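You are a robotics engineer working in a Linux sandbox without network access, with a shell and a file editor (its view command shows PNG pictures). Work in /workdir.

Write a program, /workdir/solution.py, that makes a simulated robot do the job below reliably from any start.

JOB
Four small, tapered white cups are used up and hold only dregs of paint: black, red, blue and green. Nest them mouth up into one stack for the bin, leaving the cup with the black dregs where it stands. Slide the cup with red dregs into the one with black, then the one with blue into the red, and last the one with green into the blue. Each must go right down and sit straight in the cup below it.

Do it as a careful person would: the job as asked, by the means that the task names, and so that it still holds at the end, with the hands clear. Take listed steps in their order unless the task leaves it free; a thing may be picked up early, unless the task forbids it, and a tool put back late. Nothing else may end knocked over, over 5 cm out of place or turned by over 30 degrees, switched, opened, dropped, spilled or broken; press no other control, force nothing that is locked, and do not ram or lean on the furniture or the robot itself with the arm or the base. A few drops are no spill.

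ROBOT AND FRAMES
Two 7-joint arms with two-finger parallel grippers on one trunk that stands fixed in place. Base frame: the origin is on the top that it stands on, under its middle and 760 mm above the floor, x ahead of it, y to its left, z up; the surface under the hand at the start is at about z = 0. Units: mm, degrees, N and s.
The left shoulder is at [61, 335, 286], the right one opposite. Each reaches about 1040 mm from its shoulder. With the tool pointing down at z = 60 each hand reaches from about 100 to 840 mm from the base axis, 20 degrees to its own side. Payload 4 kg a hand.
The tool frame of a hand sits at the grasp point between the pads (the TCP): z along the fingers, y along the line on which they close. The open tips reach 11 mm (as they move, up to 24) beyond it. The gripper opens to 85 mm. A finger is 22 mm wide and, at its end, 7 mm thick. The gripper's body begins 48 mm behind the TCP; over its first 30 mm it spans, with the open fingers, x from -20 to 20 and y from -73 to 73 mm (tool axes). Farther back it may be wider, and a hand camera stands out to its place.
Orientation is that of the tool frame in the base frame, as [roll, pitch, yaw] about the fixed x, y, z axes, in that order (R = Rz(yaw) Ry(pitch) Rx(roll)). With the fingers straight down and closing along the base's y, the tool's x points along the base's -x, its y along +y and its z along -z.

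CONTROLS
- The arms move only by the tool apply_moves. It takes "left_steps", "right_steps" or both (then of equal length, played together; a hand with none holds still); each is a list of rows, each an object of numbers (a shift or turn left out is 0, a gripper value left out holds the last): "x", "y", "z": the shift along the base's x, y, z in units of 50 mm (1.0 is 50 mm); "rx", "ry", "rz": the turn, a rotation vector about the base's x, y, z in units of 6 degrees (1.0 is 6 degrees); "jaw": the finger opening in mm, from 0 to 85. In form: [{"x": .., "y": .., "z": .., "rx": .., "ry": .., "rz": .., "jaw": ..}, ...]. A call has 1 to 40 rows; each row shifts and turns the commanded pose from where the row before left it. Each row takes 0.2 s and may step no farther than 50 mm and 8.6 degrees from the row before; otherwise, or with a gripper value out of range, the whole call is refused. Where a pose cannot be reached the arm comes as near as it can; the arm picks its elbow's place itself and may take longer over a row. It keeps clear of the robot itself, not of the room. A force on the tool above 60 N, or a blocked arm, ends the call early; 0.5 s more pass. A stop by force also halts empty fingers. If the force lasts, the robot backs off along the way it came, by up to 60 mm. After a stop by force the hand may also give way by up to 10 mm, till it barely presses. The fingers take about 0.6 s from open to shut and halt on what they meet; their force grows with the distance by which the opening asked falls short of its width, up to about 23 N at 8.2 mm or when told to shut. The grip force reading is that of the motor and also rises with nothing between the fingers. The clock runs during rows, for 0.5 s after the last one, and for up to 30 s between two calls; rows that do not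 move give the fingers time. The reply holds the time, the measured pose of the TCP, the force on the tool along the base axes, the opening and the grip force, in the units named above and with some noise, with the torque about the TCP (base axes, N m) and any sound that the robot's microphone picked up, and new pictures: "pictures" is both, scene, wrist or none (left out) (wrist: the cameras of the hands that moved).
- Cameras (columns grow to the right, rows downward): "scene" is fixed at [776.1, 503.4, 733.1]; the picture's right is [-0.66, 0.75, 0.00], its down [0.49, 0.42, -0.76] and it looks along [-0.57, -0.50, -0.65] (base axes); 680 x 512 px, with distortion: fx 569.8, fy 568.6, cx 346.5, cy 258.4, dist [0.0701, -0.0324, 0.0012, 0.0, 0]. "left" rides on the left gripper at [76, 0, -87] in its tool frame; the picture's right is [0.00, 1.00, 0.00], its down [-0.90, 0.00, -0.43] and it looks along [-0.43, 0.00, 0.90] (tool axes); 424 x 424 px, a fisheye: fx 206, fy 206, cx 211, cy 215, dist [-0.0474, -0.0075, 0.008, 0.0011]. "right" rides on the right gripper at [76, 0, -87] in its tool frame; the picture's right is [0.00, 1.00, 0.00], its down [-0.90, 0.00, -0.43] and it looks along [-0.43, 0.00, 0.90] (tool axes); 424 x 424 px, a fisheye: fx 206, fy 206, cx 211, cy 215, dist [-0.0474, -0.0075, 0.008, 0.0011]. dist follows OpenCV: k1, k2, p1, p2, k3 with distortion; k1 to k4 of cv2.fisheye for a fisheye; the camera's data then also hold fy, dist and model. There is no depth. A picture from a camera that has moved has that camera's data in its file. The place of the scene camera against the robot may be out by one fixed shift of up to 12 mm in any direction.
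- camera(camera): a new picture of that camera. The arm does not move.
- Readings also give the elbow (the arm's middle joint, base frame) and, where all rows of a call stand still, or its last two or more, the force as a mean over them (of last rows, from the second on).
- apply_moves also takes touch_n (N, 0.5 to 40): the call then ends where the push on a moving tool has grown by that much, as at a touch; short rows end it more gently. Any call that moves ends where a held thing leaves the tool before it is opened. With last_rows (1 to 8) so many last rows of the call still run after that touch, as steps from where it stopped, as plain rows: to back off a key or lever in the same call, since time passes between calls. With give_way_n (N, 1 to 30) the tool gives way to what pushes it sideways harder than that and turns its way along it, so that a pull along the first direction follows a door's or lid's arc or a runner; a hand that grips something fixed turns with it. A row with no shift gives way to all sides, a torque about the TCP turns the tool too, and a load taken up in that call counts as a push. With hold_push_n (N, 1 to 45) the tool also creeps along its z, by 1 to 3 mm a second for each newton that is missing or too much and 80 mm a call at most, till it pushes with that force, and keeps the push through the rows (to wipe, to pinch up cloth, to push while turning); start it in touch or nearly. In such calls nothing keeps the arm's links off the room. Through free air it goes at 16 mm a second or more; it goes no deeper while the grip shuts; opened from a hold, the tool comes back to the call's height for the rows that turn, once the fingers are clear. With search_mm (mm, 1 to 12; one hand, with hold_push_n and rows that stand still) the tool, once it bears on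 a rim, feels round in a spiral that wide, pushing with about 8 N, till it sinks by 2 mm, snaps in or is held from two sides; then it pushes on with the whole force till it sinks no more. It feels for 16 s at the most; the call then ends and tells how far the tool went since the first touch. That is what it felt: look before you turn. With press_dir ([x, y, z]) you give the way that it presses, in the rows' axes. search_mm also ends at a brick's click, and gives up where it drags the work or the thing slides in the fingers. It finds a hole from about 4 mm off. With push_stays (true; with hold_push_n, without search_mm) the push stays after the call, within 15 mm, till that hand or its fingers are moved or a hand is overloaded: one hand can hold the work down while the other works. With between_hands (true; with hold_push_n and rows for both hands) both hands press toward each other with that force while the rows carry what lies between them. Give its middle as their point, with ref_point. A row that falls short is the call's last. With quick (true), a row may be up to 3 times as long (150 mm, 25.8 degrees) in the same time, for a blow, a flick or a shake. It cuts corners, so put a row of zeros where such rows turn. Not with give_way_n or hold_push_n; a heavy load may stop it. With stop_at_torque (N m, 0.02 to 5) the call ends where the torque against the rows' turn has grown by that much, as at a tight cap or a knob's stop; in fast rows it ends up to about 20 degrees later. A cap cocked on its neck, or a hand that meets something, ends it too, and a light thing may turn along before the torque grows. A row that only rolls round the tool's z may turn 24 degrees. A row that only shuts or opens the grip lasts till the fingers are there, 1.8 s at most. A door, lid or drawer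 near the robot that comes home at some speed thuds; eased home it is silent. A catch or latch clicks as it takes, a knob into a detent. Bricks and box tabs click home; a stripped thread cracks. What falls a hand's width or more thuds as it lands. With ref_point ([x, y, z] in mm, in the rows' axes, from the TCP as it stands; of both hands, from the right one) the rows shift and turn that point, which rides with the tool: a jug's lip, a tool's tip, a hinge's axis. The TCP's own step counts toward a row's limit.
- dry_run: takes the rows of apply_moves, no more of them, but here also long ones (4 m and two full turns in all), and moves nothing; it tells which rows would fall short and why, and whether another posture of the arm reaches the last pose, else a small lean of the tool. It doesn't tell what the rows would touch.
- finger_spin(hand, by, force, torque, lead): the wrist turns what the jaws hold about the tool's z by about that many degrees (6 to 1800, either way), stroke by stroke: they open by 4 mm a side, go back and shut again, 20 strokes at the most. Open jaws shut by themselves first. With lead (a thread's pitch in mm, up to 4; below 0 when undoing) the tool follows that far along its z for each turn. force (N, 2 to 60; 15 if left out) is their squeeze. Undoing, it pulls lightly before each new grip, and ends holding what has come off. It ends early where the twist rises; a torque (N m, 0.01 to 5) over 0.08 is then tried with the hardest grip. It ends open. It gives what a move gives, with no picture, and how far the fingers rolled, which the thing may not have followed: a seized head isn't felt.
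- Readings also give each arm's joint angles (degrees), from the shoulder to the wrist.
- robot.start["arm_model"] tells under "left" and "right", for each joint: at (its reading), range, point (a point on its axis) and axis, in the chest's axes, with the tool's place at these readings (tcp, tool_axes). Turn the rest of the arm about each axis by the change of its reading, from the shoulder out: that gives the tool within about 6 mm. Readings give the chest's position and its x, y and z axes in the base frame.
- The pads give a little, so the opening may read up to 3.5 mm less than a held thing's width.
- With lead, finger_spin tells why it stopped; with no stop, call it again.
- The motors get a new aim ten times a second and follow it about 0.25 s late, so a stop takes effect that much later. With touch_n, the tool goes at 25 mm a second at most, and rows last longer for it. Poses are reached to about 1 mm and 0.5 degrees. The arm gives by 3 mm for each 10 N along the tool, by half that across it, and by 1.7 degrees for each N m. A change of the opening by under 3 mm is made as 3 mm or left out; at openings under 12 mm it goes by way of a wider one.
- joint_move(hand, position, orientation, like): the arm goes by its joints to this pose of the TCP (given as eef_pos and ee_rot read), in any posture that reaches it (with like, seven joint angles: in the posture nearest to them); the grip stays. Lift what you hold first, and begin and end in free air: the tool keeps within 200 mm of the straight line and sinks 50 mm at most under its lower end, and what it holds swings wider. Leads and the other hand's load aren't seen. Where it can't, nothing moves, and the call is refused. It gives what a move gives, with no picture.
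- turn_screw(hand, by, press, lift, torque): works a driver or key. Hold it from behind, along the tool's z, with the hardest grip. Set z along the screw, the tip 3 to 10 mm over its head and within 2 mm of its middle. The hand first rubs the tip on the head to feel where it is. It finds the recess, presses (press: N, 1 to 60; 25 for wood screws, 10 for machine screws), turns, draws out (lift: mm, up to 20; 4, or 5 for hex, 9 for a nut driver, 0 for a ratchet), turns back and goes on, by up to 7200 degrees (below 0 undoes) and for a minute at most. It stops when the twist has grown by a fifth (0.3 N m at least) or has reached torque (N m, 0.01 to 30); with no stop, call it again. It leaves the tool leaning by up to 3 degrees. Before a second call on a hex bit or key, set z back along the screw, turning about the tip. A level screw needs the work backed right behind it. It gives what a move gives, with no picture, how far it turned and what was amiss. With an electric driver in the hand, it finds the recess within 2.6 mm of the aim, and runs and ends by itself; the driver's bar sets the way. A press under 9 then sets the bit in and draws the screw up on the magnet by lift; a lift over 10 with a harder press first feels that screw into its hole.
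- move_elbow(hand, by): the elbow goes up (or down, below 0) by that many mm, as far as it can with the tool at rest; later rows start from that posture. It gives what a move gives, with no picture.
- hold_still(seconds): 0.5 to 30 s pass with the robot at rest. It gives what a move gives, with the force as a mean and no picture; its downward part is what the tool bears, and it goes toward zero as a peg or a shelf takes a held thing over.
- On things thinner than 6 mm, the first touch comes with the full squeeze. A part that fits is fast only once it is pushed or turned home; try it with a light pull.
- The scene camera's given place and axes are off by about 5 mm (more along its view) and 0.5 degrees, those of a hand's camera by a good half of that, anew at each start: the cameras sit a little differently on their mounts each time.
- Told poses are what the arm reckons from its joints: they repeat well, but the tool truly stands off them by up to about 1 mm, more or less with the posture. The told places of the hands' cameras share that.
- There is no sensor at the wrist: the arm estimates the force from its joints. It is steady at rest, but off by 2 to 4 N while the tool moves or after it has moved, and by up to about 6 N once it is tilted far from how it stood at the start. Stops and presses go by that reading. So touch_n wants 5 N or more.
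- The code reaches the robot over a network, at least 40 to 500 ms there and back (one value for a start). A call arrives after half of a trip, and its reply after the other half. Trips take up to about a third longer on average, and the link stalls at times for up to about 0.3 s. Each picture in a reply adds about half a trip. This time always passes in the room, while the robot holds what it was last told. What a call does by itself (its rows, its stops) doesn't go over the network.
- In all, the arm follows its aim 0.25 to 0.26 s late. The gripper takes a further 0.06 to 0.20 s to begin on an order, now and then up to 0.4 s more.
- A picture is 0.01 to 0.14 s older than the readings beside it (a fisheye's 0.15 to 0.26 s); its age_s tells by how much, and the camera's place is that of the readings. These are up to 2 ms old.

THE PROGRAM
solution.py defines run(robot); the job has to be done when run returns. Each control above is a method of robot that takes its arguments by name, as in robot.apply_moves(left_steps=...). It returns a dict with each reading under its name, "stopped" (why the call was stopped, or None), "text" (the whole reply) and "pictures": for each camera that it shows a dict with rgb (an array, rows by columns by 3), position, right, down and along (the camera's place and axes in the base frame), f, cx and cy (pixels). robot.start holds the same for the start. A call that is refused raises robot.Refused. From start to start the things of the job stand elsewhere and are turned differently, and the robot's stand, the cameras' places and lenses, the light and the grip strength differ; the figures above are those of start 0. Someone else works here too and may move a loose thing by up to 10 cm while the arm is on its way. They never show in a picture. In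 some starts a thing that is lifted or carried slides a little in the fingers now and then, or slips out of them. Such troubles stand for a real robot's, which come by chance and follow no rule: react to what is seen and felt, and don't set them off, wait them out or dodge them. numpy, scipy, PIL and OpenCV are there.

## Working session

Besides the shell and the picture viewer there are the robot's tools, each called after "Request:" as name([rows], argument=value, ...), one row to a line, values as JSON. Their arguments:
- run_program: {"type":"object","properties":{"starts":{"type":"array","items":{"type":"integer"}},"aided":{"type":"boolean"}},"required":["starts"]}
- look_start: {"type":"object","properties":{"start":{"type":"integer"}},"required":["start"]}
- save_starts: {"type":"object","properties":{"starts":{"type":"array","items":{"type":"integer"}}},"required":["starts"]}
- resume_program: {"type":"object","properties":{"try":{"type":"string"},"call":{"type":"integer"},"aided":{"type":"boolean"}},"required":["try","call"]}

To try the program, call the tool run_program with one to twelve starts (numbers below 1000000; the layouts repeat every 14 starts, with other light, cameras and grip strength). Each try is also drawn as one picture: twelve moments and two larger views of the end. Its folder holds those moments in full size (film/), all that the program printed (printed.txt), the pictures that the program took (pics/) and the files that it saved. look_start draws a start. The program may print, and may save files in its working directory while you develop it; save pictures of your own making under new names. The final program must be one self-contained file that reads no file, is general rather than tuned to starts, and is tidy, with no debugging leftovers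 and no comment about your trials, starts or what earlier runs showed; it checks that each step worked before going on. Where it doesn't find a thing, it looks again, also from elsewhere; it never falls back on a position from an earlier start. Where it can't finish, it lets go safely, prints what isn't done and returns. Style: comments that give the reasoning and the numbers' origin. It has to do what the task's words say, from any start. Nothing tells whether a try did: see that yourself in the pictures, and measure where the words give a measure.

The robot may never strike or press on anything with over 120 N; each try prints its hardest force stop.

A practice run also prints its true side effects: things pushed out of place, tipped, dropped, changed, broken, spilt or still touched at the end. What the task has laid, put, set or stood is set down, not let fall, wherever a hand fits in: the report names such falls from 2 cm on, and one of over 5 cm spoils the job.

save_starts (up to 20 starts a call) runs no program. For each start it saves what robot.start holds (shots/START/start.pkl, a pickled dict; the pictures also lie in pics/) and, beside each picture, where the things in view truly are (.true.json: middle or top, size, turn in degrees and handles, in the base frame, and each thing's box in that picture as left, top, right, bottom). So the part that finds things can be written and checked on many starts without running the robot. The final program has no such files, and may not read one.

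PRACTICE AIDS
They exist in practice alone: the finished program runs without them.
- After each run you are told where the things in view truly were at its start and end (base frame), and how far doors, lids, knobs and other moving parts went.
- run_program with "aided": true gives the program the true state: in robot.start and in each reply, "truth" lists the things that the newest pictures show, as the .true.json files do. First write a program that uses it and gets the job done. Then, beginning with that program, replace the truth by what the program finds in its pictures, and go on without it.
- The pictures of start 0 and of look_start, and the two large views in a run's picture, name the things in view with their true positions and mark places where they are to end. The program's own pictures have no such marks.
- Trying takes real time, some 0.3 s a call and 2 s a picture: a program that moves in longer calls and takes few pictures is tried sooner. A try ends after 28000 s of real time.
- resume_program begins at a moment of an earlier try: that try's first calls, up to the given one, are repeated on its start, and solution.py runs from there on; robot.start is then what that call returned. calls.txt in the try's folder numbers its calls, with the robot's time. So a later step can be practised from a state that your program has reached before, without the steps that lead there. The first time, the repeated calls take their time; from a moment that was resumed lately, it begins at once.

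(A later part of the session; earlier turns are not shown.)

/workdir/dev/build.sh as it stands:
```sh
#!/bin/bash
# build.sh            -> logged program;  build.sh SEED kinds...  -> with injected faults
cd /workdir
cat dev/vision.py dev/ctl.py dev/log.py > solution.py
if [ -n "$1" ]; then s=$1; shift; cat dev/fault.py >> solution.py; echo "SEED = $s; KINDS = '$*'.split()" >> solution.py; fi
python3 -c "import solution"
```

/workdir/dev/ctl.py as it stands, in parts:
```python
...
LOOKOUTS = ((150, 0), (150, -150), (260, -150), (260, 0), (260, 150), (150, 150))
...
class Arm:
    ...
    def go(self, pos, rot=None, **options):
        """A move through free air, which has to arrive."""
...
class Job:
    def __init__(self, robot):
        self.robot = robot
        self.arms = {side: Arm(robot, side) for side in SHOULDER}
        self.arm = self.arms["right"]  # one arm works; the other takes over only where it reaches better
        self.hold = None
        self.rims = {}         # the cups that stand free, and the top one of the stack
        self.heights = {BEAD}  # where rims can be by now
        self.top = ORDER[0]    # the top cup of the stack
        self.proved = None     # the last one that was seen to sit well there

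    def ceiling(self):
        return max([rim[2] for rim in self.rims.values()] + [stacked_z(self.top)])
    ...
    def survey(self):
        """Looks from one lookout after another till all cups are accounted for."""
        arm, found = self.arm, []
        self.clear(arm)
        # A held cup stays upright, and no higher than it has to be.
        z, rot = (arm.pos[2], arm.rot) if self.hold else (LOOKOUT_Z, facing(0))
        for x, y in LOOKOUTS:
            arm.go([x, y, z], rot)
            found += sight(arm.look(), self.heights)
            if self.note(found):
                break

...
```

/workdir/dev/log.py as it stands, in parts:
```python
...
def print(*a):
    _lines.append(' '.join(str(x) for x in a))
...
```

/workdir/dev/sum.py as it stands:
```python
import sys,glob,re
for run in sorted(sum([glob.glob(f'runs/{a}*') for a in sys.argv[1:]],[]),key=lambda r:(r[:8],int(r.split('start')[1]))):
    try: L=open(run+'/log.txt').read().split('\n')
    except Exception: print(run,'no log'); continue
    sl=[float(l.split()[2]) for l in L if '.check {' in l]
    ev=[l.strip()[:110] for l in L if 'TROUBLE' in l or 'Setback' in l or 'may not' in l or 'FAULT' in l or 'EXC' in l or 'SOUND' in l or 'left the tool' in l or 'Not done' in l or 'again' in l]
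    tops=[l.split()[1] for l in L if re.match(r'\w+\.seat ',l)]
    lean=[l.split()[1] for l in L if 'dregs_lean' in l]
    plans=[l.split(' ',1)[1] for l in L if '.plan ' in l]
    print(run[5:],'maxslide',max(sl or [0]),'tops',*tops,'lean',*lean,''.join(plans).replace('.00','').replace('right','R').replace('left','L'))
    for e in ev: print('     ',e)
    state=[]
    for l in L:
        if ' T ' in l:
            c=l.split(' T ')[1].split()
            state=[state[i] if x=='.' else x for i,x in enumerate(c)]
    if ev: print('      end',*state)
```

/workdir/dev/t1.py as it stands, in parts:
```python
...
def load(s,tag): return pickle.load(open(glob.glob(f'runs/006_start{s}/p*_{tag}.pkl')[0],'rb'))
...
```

View /workdir/runs/017_start67/film.png

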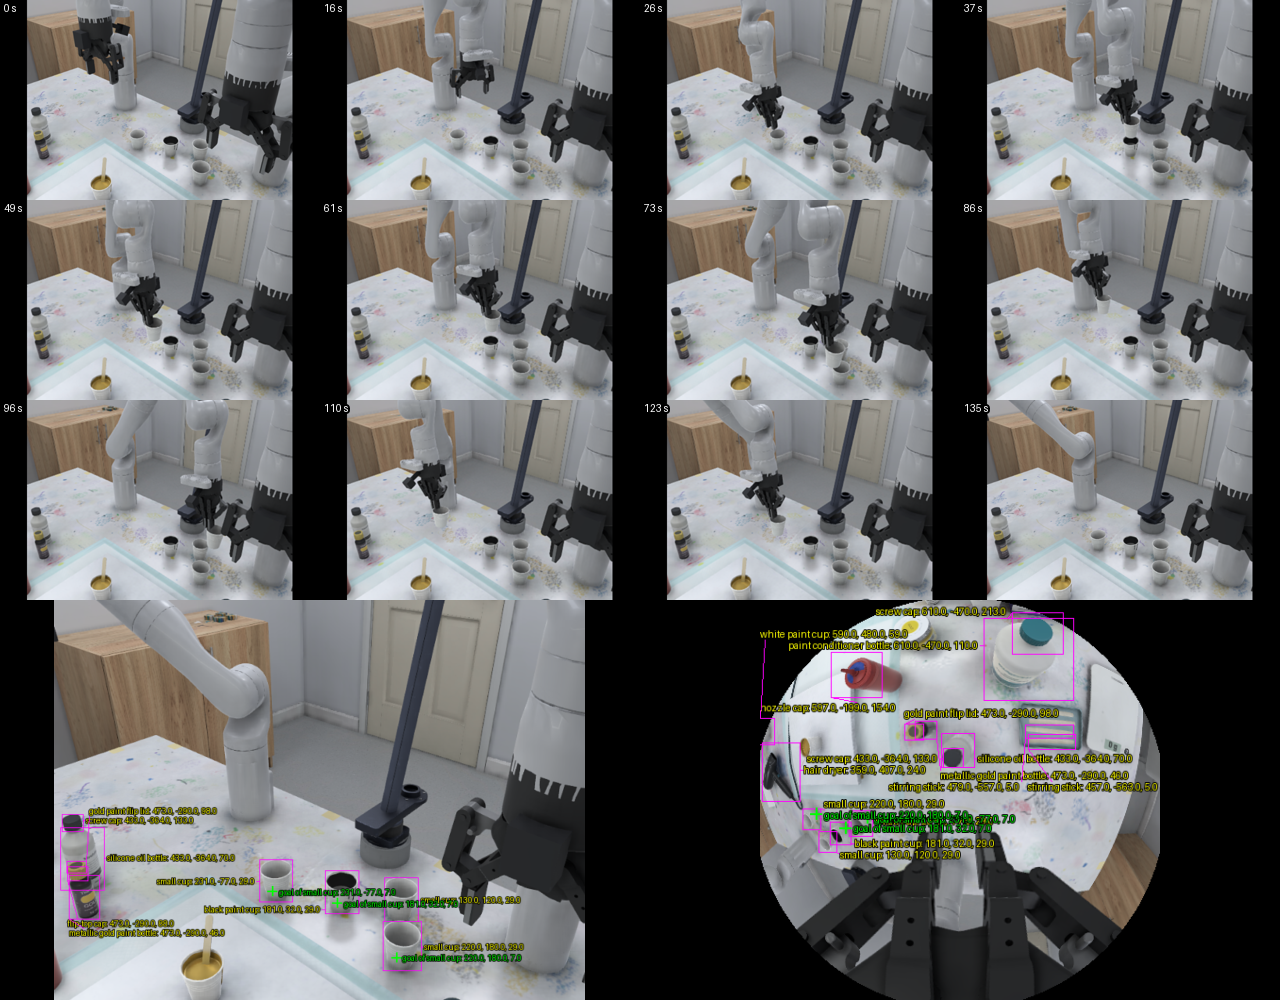

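```bash
cd /workdir; python3 - <<'E'
v=open('dev/ctl.py').read()
def rep(a,b):
    global v
    assert v.count(a)==1,(a,v.count(a))
    v=v.replace(a,b)
rep('''        for x, y in LOOKOUTS:
            arm.go([x, y, z], rot)
''','''        # Laps that all go the same way round would wind the arm's joints up to their limits.
        self.lap = -self.lap
        for x, y in LOOKOUTS:
            arm.go([x, self.lap * y, z], rot)
''')
rep('''        self.proved = None     # the last one that was seen to sit well there
''','''        self.proved = None     # the last one that was seen to sit well there
        self.lap = 1
''')
open('dev/ctl.py','w').write(v)
E
dev/build.sh 3 reseat reseat giveup; python3 - <<'E'
import pickle
d=pickle.load(open('/workdir/shots/0/start.pkl','rb'))
m=d['arm_model']['right']; print(m['range'])
E
```

```text
[[-175.0, 175.0], [-126.0, 126.0], [-175.0, 175.0], [2.0, 145.0], [-175.0, 175.0], [-117.0, 117.0], [-175.0, 175.0]]
```

Request:
run_program(starts=[70,71,72,73,74], aided=true)

```text
start 70: the program ran to its end; ended at 115 s after 89 calls; force stops 0; side effects: none; picture: runs/018_start70/film.png
truly, at the start (base frame, mm): small cup middle [230.0, -80.0, 29.0], turned -90.0 degrees; black paint cup middle [202.0, 78.0, 29.0], turned 3.0 degrees; small cup middle [220.0, 180.0, 29.0], turned -90.0 degrees; small cup middle [130.0, 120.0, 29.0], turned -90.0 degrees; gold stirring stick middle [460.0, 22.0, 92.0], turned -145.0 degrees; white paint cup middle [590.0, 480.0, 59.0], turned -90.0 degrees; gold paint cup middle [474.0, 32.0, 69.0], turned -90.0 degrees; hair dryer middle [359.0, 407.0, 24.0], turned -50.0 degrees; canvas middle [500.0, 50.0, 31.0], turned -90.0 degrees; riser block middle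 [377.0, -74.0, 12.0], turned -91.0 degrees; nozzle cap middle [597.0, -199.0, 154.0], turned -90.0 degrees; spray bottle trigger middle [688.0, 695.0, 225.0], turned to -0.0 degrees (shut 0.0, open 20.0); hair dryer cord middle [699.0, 379.0, 17.0]; riser block middle [377.0, 173.0, 12.0], turned -94.0 degrees; gold paint flip lid middle [473.0, -290.0, 98.0], turned to -0.0 degrees (shut 0.0, open 150.0); sponge middle [555.0, 635.0, 16.0]
truly, at the end (base frame, mm): small cup middle [204.0, 81.0, 55.0], turned -83.0 degrees; black paint cup middle [204.0, 81.0, 29.0], turned 1.0 degrees; small cup middle [204.0, 80.0, 81.0], turned -85.0 degrees; small cup middle [205.0, 80.0, 108.0], turned -94.0 degrees; screw cap middle [433.0, -364.0, 133.0], turned -162.0 degrees; screw cap middle [610.0, -470.0, 213.0], turned -110.0 degrees; gold paint flip lid middle [473.0, -290.0, 98.0], turned to -0.0 degrees (shut 0.0, open 150.0); flip-top cap middle [473.0, -290.0, 88.0], turned -168.0 degrees; silicone oil bottle middle [433.0, -364.0, 70.0], turned -162.0 degrees; hair dryer middle [359.0, 407.0, 24.0], turned -50.0 degrees; hair dryer switch middle [388.0, 383.0, 25.0], slid to -0.0 (shut 0.0, open 20.0); paint conditioner bottle middle [610.0, -470.0, 110.0], turned -110.0 degrees; metallic gold paint bottle middle [473.0, -290.0, 46.0], turned -168.0 degrees; nozzle cap middle [597.0, -199.0, 154.0], turned -90.0 degrees; white paint cup middle [590.0, 480.0, 59.0], turned -90.0 degrees; stirring stick middle [457.0, -563.0, 5.0], turned -85.0 degrees
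truly, parts that move: spray bottle trigger turns from 0 (shut) to 20 (open) degrees: -0 at the start, -0 to -0 on the way, -0 at the end; gold paint flip lid turns from 0 (shut) to 150 (open) degrees: -0 at the start, -0 to -0 on the way, -0 at the end; hair dryer switch slides from 0 (shut) to 20 (open) mm: -0 at the start, -0 to -0 on the way, -0 at the end

start 71: the program ran to its end; ended at 119 s after 89 calls; force stops 0; side effects: none; picture: runs/018_start71/film.png
truly, at the start (base frame, mm): small cup middle [216.0, -122.0, 29.0], turned 38.0 degrees; black paint cup middle [166.0, -3.0, 29.0], turned 172.0 degrees; small cup middle [200.0, 176.0, 29.0], turned 91.0 degrees; small cup middle [103.0, 78.0, 29.0], turned -157.0 degrees; gold stirring stick middle [460.0, -27.0, 92.0], turned -145.0 degrees; nozzle cap middle [597.0, -249.0, 154.0], turned -90.0 degrees; gold paint cup middle [474.0, -18.0, 69.0], turned -90.0 degrees; hair dryer switch middle [387.0, 333.0, 25.0], slid to -0.0 (shut 0.0, open 20.0); hair dryer middle [359.0, 357.0, 24.0], turned -50.0 degrees; gold paint flip lid middle [473.0, -340.0, 98.0], turned to -0.0 degrees (shut 0.0, open 150.0); white paint cup middle [590.0, 430.0, 59.0], turned -90.0 degrees; flip-top cap middle [473.0, -340.0, 88.0], turned -168.0 degrees; riser block middle [377.0, -124.0, 12.0], turned -91.0 degrees; canvas middle [500.0, 0.0, 31.0], turned -90.0 degrees; squeeze bottle middle [597.0, -248.0, 69.0], turned -90.0 degrees; screw cap middle [433.0, -414.0, 133.0], turned -162.0 degrees
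truly, at the end (base frame, mm): small cup middle [166.0, -1.0, 56.0], turned 34.0 degrees; black paint cup middle [166.0, -1.0, 29.0], turned 173.0 degrees; small cup middle [166.0, -1.0, 81.0], turned 90.0 degrees; small cup middle [166.0, -1.0, 108.0], turned -155.0 degrees; screw cap middle [433.0, -414.0, 133.0], turned -162.0 degrees; gold paint flip lid middle [473.0, -340.0, 98.0], turned to -0.0 degrees (shut 0.0, open 150.0); screw cap middle [610.0, -520.0, 213.0], turned -110.0 degrees; flip-top cap middle [473.0, -340.0, 88.0], turned -168.0 degrees; silicone oil bottle middle [433.0, -414.0, 70.0], turned -162.0 degrees; nozzle cap middle [597.0, -249.0, 154.0], turned -90.0 degrees; metallic gold paint bottle middle [473.0, -340.0, 46.0], turned -168.0 degrees; hair dryer middle [359.0, 357.0, 24.0], turned -50.0 degrees; hair dryer switch middle [387.0, 333.0, 25.0], slid to -0.0 (shut 0.0, open 20.0); white paint cup middle [590.0, 430.0, 59.0], turned -90.0 degrees; paint conditioner bottle middle [610.0, -520.0, 110.0], turned -110.0 degrees; squeeze bottle middle [597.0, -248.0, 69.0], turned -90.0 degrees
truly, parts that move: hair dryer switch slides from 0 (shut) to 20 (open) mm: -0 at the start, -0 to -0 on the way, -0 at the end; gold paint flip lid turns from 0 (shut) to 150 (open) degrees: -0 at the start, -0 to -0 on the way, -0 at the end; spray bottle trigger turns from 0 (shut) to 20 (open) degrees: -0 at the start, -0 to -0 on the way, -0 at the end

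start 72: the program ran to its end; ended at 135 s after 89 calls; force stops 0; side effects: none; picture: runs/018_start72/film.png
truly, at the start (base frame, mm): small cup middle [237.0, -144.0, 29.0], turned 176.0 degrees; black paint cup middle [198.0, -3.0, 29.0], turned 104.0 degrees; small cup middle [197.0, 142.0, 29.0], turned -171.0 degrees; small cup middle [102.0, 80.0, 29.0], turned 31.0 degrees; gold stirring stick middle [460.0, -27.0, 92.0], turned -145.0 degrees; nozzle cap middle [597.0, -249.0, 154.0], turned -90.0 degrees; gold paint cup middle [474.0, -18.0, 69.0], turned -90.0 degrees; hair dryer switch middle [387.0, 333.0, 25.0], slid to -0.0 (shut 0.0, open 20.0); gold paint flip lid middle [473.0, -340.0, 98.0], turned to -0.0 degrees (shut 0.0, open 150.0); riser block middle [377.0, -124.0, 12.0], turned -91.0 degrees; canvas middle [500.0, 0.0, 31.0], turned -90.0 degrees; hair dryer middle [359.0, 357.0, 24.0], turned -50.0 degrees; flip-top cap middle [473.0, -340.0, 88.0], turned -168.0 degrees; squeeze bottle middle [597.0, -248.0, 69.0], turned -90.0 degrees; screw cap middle [433.0, -414.0, 133.0], turned -162.0 degrees; metallic gold paint bottle middle [473.0, -340.0, 46.0], turned -168.0 degrees
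truly, at the end (base frame, mm): small cup middle [201.0, 0.0, 55.0], turned 179.0 degrees; black paint cup middle [201.0, 0.0, 29.0], turned 102.0 degrees; small cup middle [201.0, -1.0, 81.0], turned -176.0 degrees; small cup middle [201.0, -1.0, 104.0], turned 28.0 degrees; screw cap middle [433.0, -414.0, 133.0], turned -162.0 degrees; gold paint flip lid middle [473.0, -340.0, 98.0], turned to -0.0 degrees (shut 0.0, open 150.0); screw cap middle [610.0, -520.0, 213.0], turned -110.0 degrees; flip-top cap middle [473.0, -340.0, 88.0], turned -168.0 degrees; silicone oil bottle middle [433.0, -414.0, 70.0], turned -162.0 degrees; nozzle cap middle [597.0, -249.0, 154.0], turned -90.0 degrees; hair dryer middle [359.0, 357.0, 24.0], turned -50.0 degrees; metallic gold paint bottle middle [473.0, -340.0, 46.0], turned -168.0 degrees; hair dryer switch middle [387.0, 333.0, 25.0], slid to -0.0 (shut 0.0, open 20.0); white paint cup middle [590.0, 430.0, 59.0], turned -90.0 degrees; paint conditioner bottle middle [610.0, -520.0, 110.0], turned -110.0 degrees; squeeze bottle middle [597.0, -248.0, 69.0], turned -90.0 degrees
truly, parts that move: hair dryer switch slides from 0 (shut) to 20 (open) mm: -0 at the start, -0 to -0 on the way, -0 at the end; gold paint flip lid turns from 0 (shut) to 150 (open) degrees: -0 at the start, -0 to -0 on the way, -0 at the end; spray bottle trigger turns from 0 (shut) to 20 (open) degrees: -0 at the start, -0 to -0 on the way, -0 at the end

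start 73: the program ran to its end; ended at 128 s after 91 calls; force stops 0; side effects: none; picture: runs/018_start73/film.png
truly, at the start (base frame, mm): small cup middle [229.0, -149.0, 29.0], turned -15.0 degrees; black paint cup middle [195.0, 3.0, 29.0], turned -37.0 degrees; small cup middle [216.0, 139.0, 29.0], turned -36.0 degrees; small cup middle [102.0, 37.0, 29.0], turned -56.0 degrees; nozzle cap middle [597.0, -249.0, 154.0], turned -90.0 degrees; gold paint flip lid middle [473.0, -340.0, 98.0], turned to -0.0 degrees (shut 0.0, open 150.0); flip-top cap middle [473.0, -340.0, 88.0], turned -168.0 degrees; screw cap middle [433.0, -414.0, 133.0], turned -162.0 degrees; gold stirring stick middle [460.0, -27.0, 92.0], turned -145.0 degrees; riser block middle [377.0, 123.0, 12.0], turned -94.0 degrees; gold paint cup middle [474.0, -18.0, 69.0], turned -90.0 degrees; squeeze bottle middle [597.0, -248.0, 69.0], turned -90.0 degrees; metallic gold paint bottle middle [473.0, -340.0, 46.0], turned -168.0 degrees; riser block middle [377.0, -124.0, 12.0], turned -91.0 degrees; hair dryer switch middle [387.0, 333.0, 25.0], slid to -0.0 (shut 0.0, open 20.0); canvas middle [500.0, 0.0, 31.0], turned -90.0 degrees
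truly, at the end (base frame, mm): small cup middle [198.0, 4.0, 55.0], turned -22.0 degrees; black paint cup middle [198.0, 4.0, 29.0], turned -41.0 degrees; small cup middle [198.0, 4.0, 82.0], turned -33.0 degrees; small cup middle [198.0, 4.0, 110.0], turned -71.0 degrees; screw cap middle [433.0, -414.0, 133.0], turned -162.0 degrees; gold paint flip lid middle [473.0, -340.0, 98.0], turned to -0.0 degrees (shut 0.0, open 150.0); screw cap middle [610.0, -520.0, 213.0], turned -110.0 degrees; flip-top cap middle [473.0, -340.0, 88.0], turned -168.0 degrees; silicone oil bottle middle [433.0, -414.0, 70.0], turned -162.0 degrees; nozzle cap middle [597.0, -249.0, 154.0], turned -90.0 degrees; metallic gold paint bottle middle [473.0, -340.0, 46.0], turned -168.0 degrees; hair dryer middle [359.0, 357.0, 24.0], turned -50.0 degrees; hair dryer switch middle [387.0, 333.0, 25.0], slid to -0.0 (shut 0.0, open 20.0); white paint cup middle [590.0, 430.0, 59.0], turned -90.0 degrees; paint conditioner bottle middle [610.0, -520.0, 110.0], turned -110.0 degrees; squeeze bottle middle [597.0, -248.0, 69.0], turned -90.0 degrees
truly, parts that move: gold paint flip lid turns from 0 (shut) to 150 (open) degrees: -0 at the start, -0 to -0 on the way, -0 at the end; hair dryer switch slides from 0 (shut) to 20 (open) mm: -0 at the start, -0 to -0 on the way, -0 at the end; spray bottle trigger turns from 0 (shut) to 20 (open) degrees: -0 at the start, -0 to -0 on the way, -0 at the end

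start 74: the program ran to its end; ended at 143 s after 102 calls; force stops 0; side effects: none; picture: runs/018_start74/film.png
truly, at the start (base frame, mm): small cup middle [222.0, -100.0, 29.0], turned -135.0 degrees; black paint cup middle [220.0, 0.0, 29.0], turned -90.0 degrees; small cup middle [207.0, 145.0, 29.0], turned 95.0 degrees; small cup middle [139.0, 26.0, 29.0], turned 93.0 degrees; nozzle cap middle [597.0, -249.0, 154.0], turned -90.0 degrees; gold stirring stick middle [460.0, -28.0, 92.0], turned -145.0 degrees; gold paint flip lid middle [473.0, -340.0, 98.0], turned to -0.0 degrees (shut 0.0, open 150.0); flip-top cap middle [473.0, -340.0, 88.0], turned -168.0 degrees; gold paint cup middle [474.0, -18.0, 69.0], turned -90.0 degrees; screw cap middle [433.0, -414.0, 133.0], turned -162.0 degrees; squeeze bottle middle [597.0, -249.0, 69.0], turned -90.0 degrees; riser block middle [377.0, -124.0, 12.0], turned -91.0 degrees; metallic gold paint bottle middle [473.0, -340.0, 46.0], turned -168.0 degrees; canvas middle [500.0, 0.0, 31.0], turned -90.0 degrees; hair dryer switch middle [388.0, 333.0, 25.0], slid to -0.0 (shut 0.0, open 20.0); silicone oil bottle middle [433.0, -414.0, 70.0], turned -162.0 degrees
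truly, at the end (base frame, mm): small cup middle [221.0, 1.0, 56.0], turned -155.0 degrees; black paint cup middle [221.0, 1.0, 29.0], turned -90.0 degrees; small cup middle [221.0, 1.0, 83.0], turned 94.0 degrees; small cup middle [143.0, 24.0, 29.0], turned 85.0 degrees; screw cap middle [433.0, -414.0, 133.0], turned -162.0 degrees; gold paint flip lid middle [473.0, -340.0, 98.0], turned to -0.0 degrees (shut 0.0, open 150.0); screw cap middle [610.0, -520.0, 213.0], turned -110.0 degrees; flip-top cap middle [473.0, -340.0, 88.0], turned -168.0 degrees; silicone oil bottle middle [433.0, -414.0, 70.0], turned -162.0 degrees; nozzle cap middle [597.0, -249.0, 154.0], turned -90.0 degrees; metallic gold paint bottle middle [473.0, -340.0, 46.0], turned -168.0 degrees; hair dryer middle [359.0, 357.0, 24.0], turned -50.0 degrees; hair dryer switch middle [388.0, 333.0, 25.0], slid to -0.0 (shut 0.0, open 20.0); white paint cup middle [590.0, 430.0, 59.0], turned -90.0 degrees; paint conditioner bottle middle [610.0, -520.0, 110.0], turned -110.0 degrees; squeeze bottle middle [597.0, -249.0, 69.0], turned -90.0 degrees
truly, parts that move: gold paint flip lid turns from 0 (shut) to 150 (open) degrees: -0 at the start, -0 to -0 on the way, -0 at the end; hair dryer switch slides from 0 (shut) to 20 (open) mm: -0 at the start, -0 to -0 on the way, -0 at the end
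```

```bash
cd /workdir; python3 dev/sum.py 018 | uniq -c
```

```text
      1 018_start70 maxslide 1.02 tops lean 0.26 0.88 0.63 0.59 (red (R 1 0))(blue (R -1 0))(blue (R 1 0))(green (R -1 0))
      1       FAULT reseat 2
      1       end 204,81,55/0 204,81,29/0 204,80,81/0 205,80,108/0
      1 018_start71 maxslide 1.34 tops lean 0.62 0.40 0.31 0.23 (red (R -1 0))(blue (R 1 0))(green (R -1 0))(green (R 1 0))
      1       FAULT reseat 3
      1       end 166,-1,56/0 166,-1,29/0 166,-1,81/0 166,-1,108/0
      1 018_start72 maxslide 0.42 tops lean 0.56 0.47 0.16 0.46 (red (R -1 0))(blue (R 1 0))(green (R -1 0))(green (R 1 0))
      1       FAULT reseat 3
      1       end 201,0,55/0 201,0,29/0 201,-1,81/0 201,-1,104/0
      1 018_start73 maxslide 0.63 tops lean 0.14 0.59 0.17 0.51 (red (R -1 0))(red (R 1 0))(blue (R -1 0))(green (R -1 10))
      1       FAULT reseat 1
      1       end 198,4,55/0 198,4,29/0 198,4,82/0 198,4,110/0
      1 018_start74 maxslide 11.18 tops lean 0.19 0.20 (red (R 1 20))(blue (R 1 0))(green (R -1 10))
      1       FAULT giveup 3
      8       Setback: injected.
      1       Not done: the green cup into the blue one.
      1       end 221,1,56/0 221,1,29/0 221,1,83/0 143,24,29/0
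```

```bash
cd /workdir; cat > dev/t6.py <<'E'
import pickle,glob,numpy as np
rows=[]
for r in sorted(glob.glob('runs/01[2-8]*')):
    fs=sorted(glob.glob(r+'/p*.pkl'))
    if not fs: continue
    d=pickle.load(open(fs[-1],'rb'))
    c=sorted([t for t in d['truth'] if t['name'] in('small cup','black paint cup')],key=lambda t:t['centre'][2])
    if len(c)!=4 or c[-1]['centre'][2]<95: continue
    for i in range(3):
        rows.append((c[i+1]['centre'][2]-c[i]['centre'][2],(c[i+1]['yaw']-c[i]['yaw'])%360,i,int(r.split('start')[1])%14))
a=np.array(rows); print(len(a)); 
for i in range(3): print(i,np.unique(a[a[:,2]==i,0],return_counts=True))
for N in range(1,40):
    X=np.c_[np.ones(len(a)),np.cos(np.radians(N*a[:,1])),np.sin(np.radians(N*a[:,1]))]
    w,*_=np.linalg.lstsq(X,a[:,0],rcond=None); s=np.std(a[:,0]-X@w)
    if s<0.96*np.std(a[:,0]): print(N,w.round(2),s.round(2),np.std(a[:,0]).round(2))
for l in range(14): print(l,[ (sorted(a[(a[:,3]==l)&(a[:,2]==i),0].astype(int).tolist())) for i in range(3)])
E
python3 dev/t6.py; grep -v " pic " runs/018_start72/log.txt | tail -32 | cut -c1-170
```

```text
180
0 (array([ 0., 25., 26., 27.]), array([ 2,  1, 42, 15]))
1 (array([ 0., 25., 26., 27.]), array([ 2,  5, 41, 12]))
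2 (array([ 23.,  24.,  25.,  26.,  27.,  28.,  97., 107., 115.]), array([ 1,  1,  1, 30, 23,  1,  1,  1,  1]))
0 [[26, 26, 26, 27, 27], [26, 26, 26, 26, 27], [26, 26, 27, 27, 27]]
1 [[26, 26, 26, 26, 27], [25, 26, 26, 26, 27], [26, 27, 27, 27, 27]]
2 [[26, 26, 26, 26], [26, 26, 26, 27], [23, 24, 25, 27]]
3 [[25, 26, 26, 26], [25, 25, 26, 27], [26, 26, 27, 28]]
4 [[0, 27, 27, 27, 27], [0, 26, 26, 26, 27], [26, 26, 27, 107, 115]]
5 [[26, 26, 26], [26, 26, 26], [26, 26, 27]]
6 [[26, 26, 26, 26, 26], [25, 26, 26, 26, 26], [27, 27, 27, 27, 27]]
7 [[26, 26, 26, 26, 26], [25, 26, 26, 26, 26], [26, 26, 26, 27, 27]]
8 [[26, 26, 26], [26, 27, 27], [26, 27, 27]]
9 [[26, 26, 27, 27], [26, 26, 26, 26], [26, 26, 26, 26]]
10 [[26, 26, 27, 27], [26, 26, 26, 27], [26, 26, 26, 26]]
11 [[0, 26, 26], [0, 26, 27], [26, 26, 97]]
12 [[26, 26, 26, 27, 27], [26, 26, 27, 27, 27], [26, 26, 26, 26, 27]]
13 [[26, 26, 26, 27, 27], [26, 26, 26, 26, 26], [26, 26, 26, 27, 27]]
      #63 STOP row 16 (right hand): the force on the tool changed by as much as was 
seat.move ([201.3  21.5 140.3] (-0.30 0.80 2.90))
      #64 t0.0 T 201,-2,55/0 . . 201,-2,107/0
seat.check {slide -0.20 rim [201.2  -2.3 135.6] F (-0.30 0.80 2.90) op 6.10}
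      #65 t101.6 T . 201,-2,29/0 . 201,-2,106/0
seat.move ([201.5  22.1 139.4] (-0.80 0.70 9.80))
      #66 t103.0 T 201,-2,56/0 201,-2,30/0 201,-2,82/0 .
seat.move ([201.4  21.6 139.6] (0.20 0.70 1.20))
      #67 t104.3 T 201,-1,55/0 201,-1,29/0 201,-1,81/0 201,-1,106/0
seat.let_go 135.00
inspect.fit_rim ([202.4  -1.  135. ] 27.11 0.99)
inspect.dregs_lean 0.16
my_inspect.inspect True
my_plan.plan (green (right 1 0.00))
pinch.fit_rim ([201.7  -0.5 135. ] 27.71 0.65)
      #77 t117.4 T 202,-1,55/1 201,-1,29/1 202,-1,81/1 202,-1,106/1
learn.calibrate [ 3.1 -0.5 -4.5 -0.1 -0.3  0.3]
      #79 t119.3 T 202,0,55/1 . 202,0,81/1 202,0,105/1
      #79 STOP row 3 (right hand): the force on the tool changed by as much as was a
seat.move ([202.  -23.9 140.3] (0.00 0.90 2.10))
      #80 t0.0 T . . . 202,0,106/1
seat.check {slide -0.49 rim [202.   -0.1 135.9] F (0.00 0.90 2.10) op 6.10}
      #81 t121.3 T . 201,0,29/0 . 202,0,104/1
seat.move ([201.8 -23.8 139.2] (0.60 -0.20 9.10))
      #82 t122.7 T 202,0,56/1 201,0,30/1 . 202,-1,104/1
seat.move ([202.  -24.  139.4] (0.50 0.40 0.00))
      #83 t124.0 T 201,0,55/0 201,0,29/0 201,-1,81/0 201,-1,104/0
seat.let_go 135.00
inspect.fit_rim ([202.3  -0.1 135. ] 26.84 0.99)
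inspect.dregs_lean 0.46
my_inspect.inspect True
Done: black, red, blue and green are nested in one stack.
```

```bash
cd /workdir; sed -i 's/^a=np.array(rows); /a=np.array(rows); a=a[(a[:,0]>15)\&(a[:,0]<40)]; /' dev/t6.py; sed -i 's/range(1,40)/range(1,65)/; s/0.96\*/0.98*/' dev/t6.py; python3 dev/t6.py | head -12; for s in 013_start16 015_start44 016_start58; do echo $s; grep -v " pic " runs/$s/log.txt | tail -14 | cut -c1-150; done
```

```text
173
0 (array([25., 26., 27.]), array([ 1, 42, 15]))
1 (array([25., 26., 27.]), array([ 5, 41, 12]))
2 (array([23., 24., 25., 26., 27., 28.]), array([ 1,  1,  1, 30, 23,  1]))
6 [26.21  0.03 -0.17] 0.6 0.61
14 [ 2.632e+01 -6.100e-01  1.000e-02] 0.45 0.61
28 [26.24  0.12  0.16] 0.6 0.61
38 [26.22  0.19  0.03] 0.6 0.61
53 [26.22 -0.19 -0.  ] 0.6 0.61
61 [26.22  0.09  0.17] 0.6 0.61
0 [[26, 26, 26, 27, 27], [26, 26, 26, 26, 27], [26, 26, 27, 27, 27]]
1 [[26, 26, 26, 26, 27], [25, 26, 26, 26, 27], [26, 27, 27, 27, 27]]
013_start16
seat.check {slide -0.85 miss 0.34 share 0.51 rim [199.1  -4.8 188.7] F (-1.10 0.20 -0.40) op 6.10}
seat.fit_rim ([199.   -3.9 108.9] 27.30 0.46)
      #62 t85.0 T . . . 198,-4,160/1
      #63 t88.9 T 199,-3,55/0 199,-4,29/0 199,-3,80/0 199,-3,106/0
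      #63 STOP row 16 (right hand): the force on the tool changed by as much as was 
seat.move ([199.2  20.8 141.5] (-0.40 -0.80 1.30))
      #64 t0.0 T . 199,-3,29/0 . .
seat.check {slide -1.50 miss 0.28 share 0.49 rim [199.2  -3.2 135. ] F (-0.40 -0.80 1.30) op 6.10}
seat.move ([199.6  21.1 141. ] (-0.40 -0.90 8.10))
seat.move ([199.3  20.9 141.2] (0.40 0.00 2.40))
      #67 t93.2 T . . 199,-4,81/0 199,-4,106/0
run.seat 134.54
inspect.fit_rim ([198.3  -3.9 134.5] 27.01 1.00)
inspect.dregs_lean 0.30
015_start44
aim.fit_rim ([199.8  -1.7 109. ] 27.34 0.39)
      #62 t93.3 T 199,-2,55/0 199,-2,29/0 . 199,-2,108/0
      #62 STOP row 16 (right hand): the force on the tool changed by as much as was 
seat.move ([199.7  22.1 140.8] (0.80 -0.30 0.40))
seat.check {slide -0.93 miss 0.55 share 0.53 rim [199.6  -1.6 136.8] F (0.80 -0.30 0.40) op 6.00}
      #64 t95.1 T 200,-1,55/0 200,-1,29/0 200,-1,81/0 200,0,107/0
seat.move ([200.2  23.8 139.8] (0.70 -0.90 8.20))
      #65 t96.4 T 199,-2,55/0 199,-2,29/0 199,-2,81/0 199,-2,107/0
seat.move ([199.6  22.  140.5] (1.60 0.50 1.10))
      #66 t97.7 T . . . 199,-2,108/0
seat.let_go 135.00
inspect.fit_rim ([198.7  -1.4 135. ] 27.15 1.00)
inspect.dregs_lean 0.28
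work.inspect True
016_start58
      #77 t115.2 T . . . 198,-1,162/0
      #78 t119.2 T 199,-1,55/0 199,-1,29/0 199,-1,82/0 199,-1,107/0
      #78 STOP row 16 (right hand): the force on the tool changed by as much as was 
seat.move ([199.1  23.9 141. ] (-0.30 0.00 0.30))
seat.check {slide -0.61 miss 1.01 share 0.49 rim [199.    0.2 136.7] F (-0.30 0.00 0.30) op 5.90}
      #80 t121.0 T 198,-1,55/0 198,-1,29/0 198,-1,81/0 198,0,106/0
seat.move ([198.7  23.8 139.2] (-0.70 0.10 6.00))
      #81 t122.3 T 198,-1,56/0 198,-1,30/0 198,-1,82/0 198,-1,106/0
seat.move ([198.9  22.9 140. ] (-0.50 -0.40 -0.30))
      #82 t123.6 T 198,0,55/0 198,0,29/0 198,0,82/0 198,0,106/0
seat.let_go 135.00
inspect.fit_rim ([198.2   0.3 135. ] 26.80 1.00)
inspect.dregs_lean 0.26
work.inspect True
```

```bash
cd /workdir; cat dev/vision.py dev/ctl.py > solution.py; python3 -c "import solution"; wc solution.py; grep -n -i "trial\|start\b\|starts\|run\b\|runs\|test\|debug\|open(" solution.py
```

```text
  778  4961 36599 solution.py
350:        self.robot, self.side, self.reply = robot, side, robot.start
476:        """A test for points that lie behind this cup, taken as a cone 3 mm wider than it is."""
512:            axis = self.robot.start["arm_model"][side]["axis"][6]
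761:def run(robot):
```

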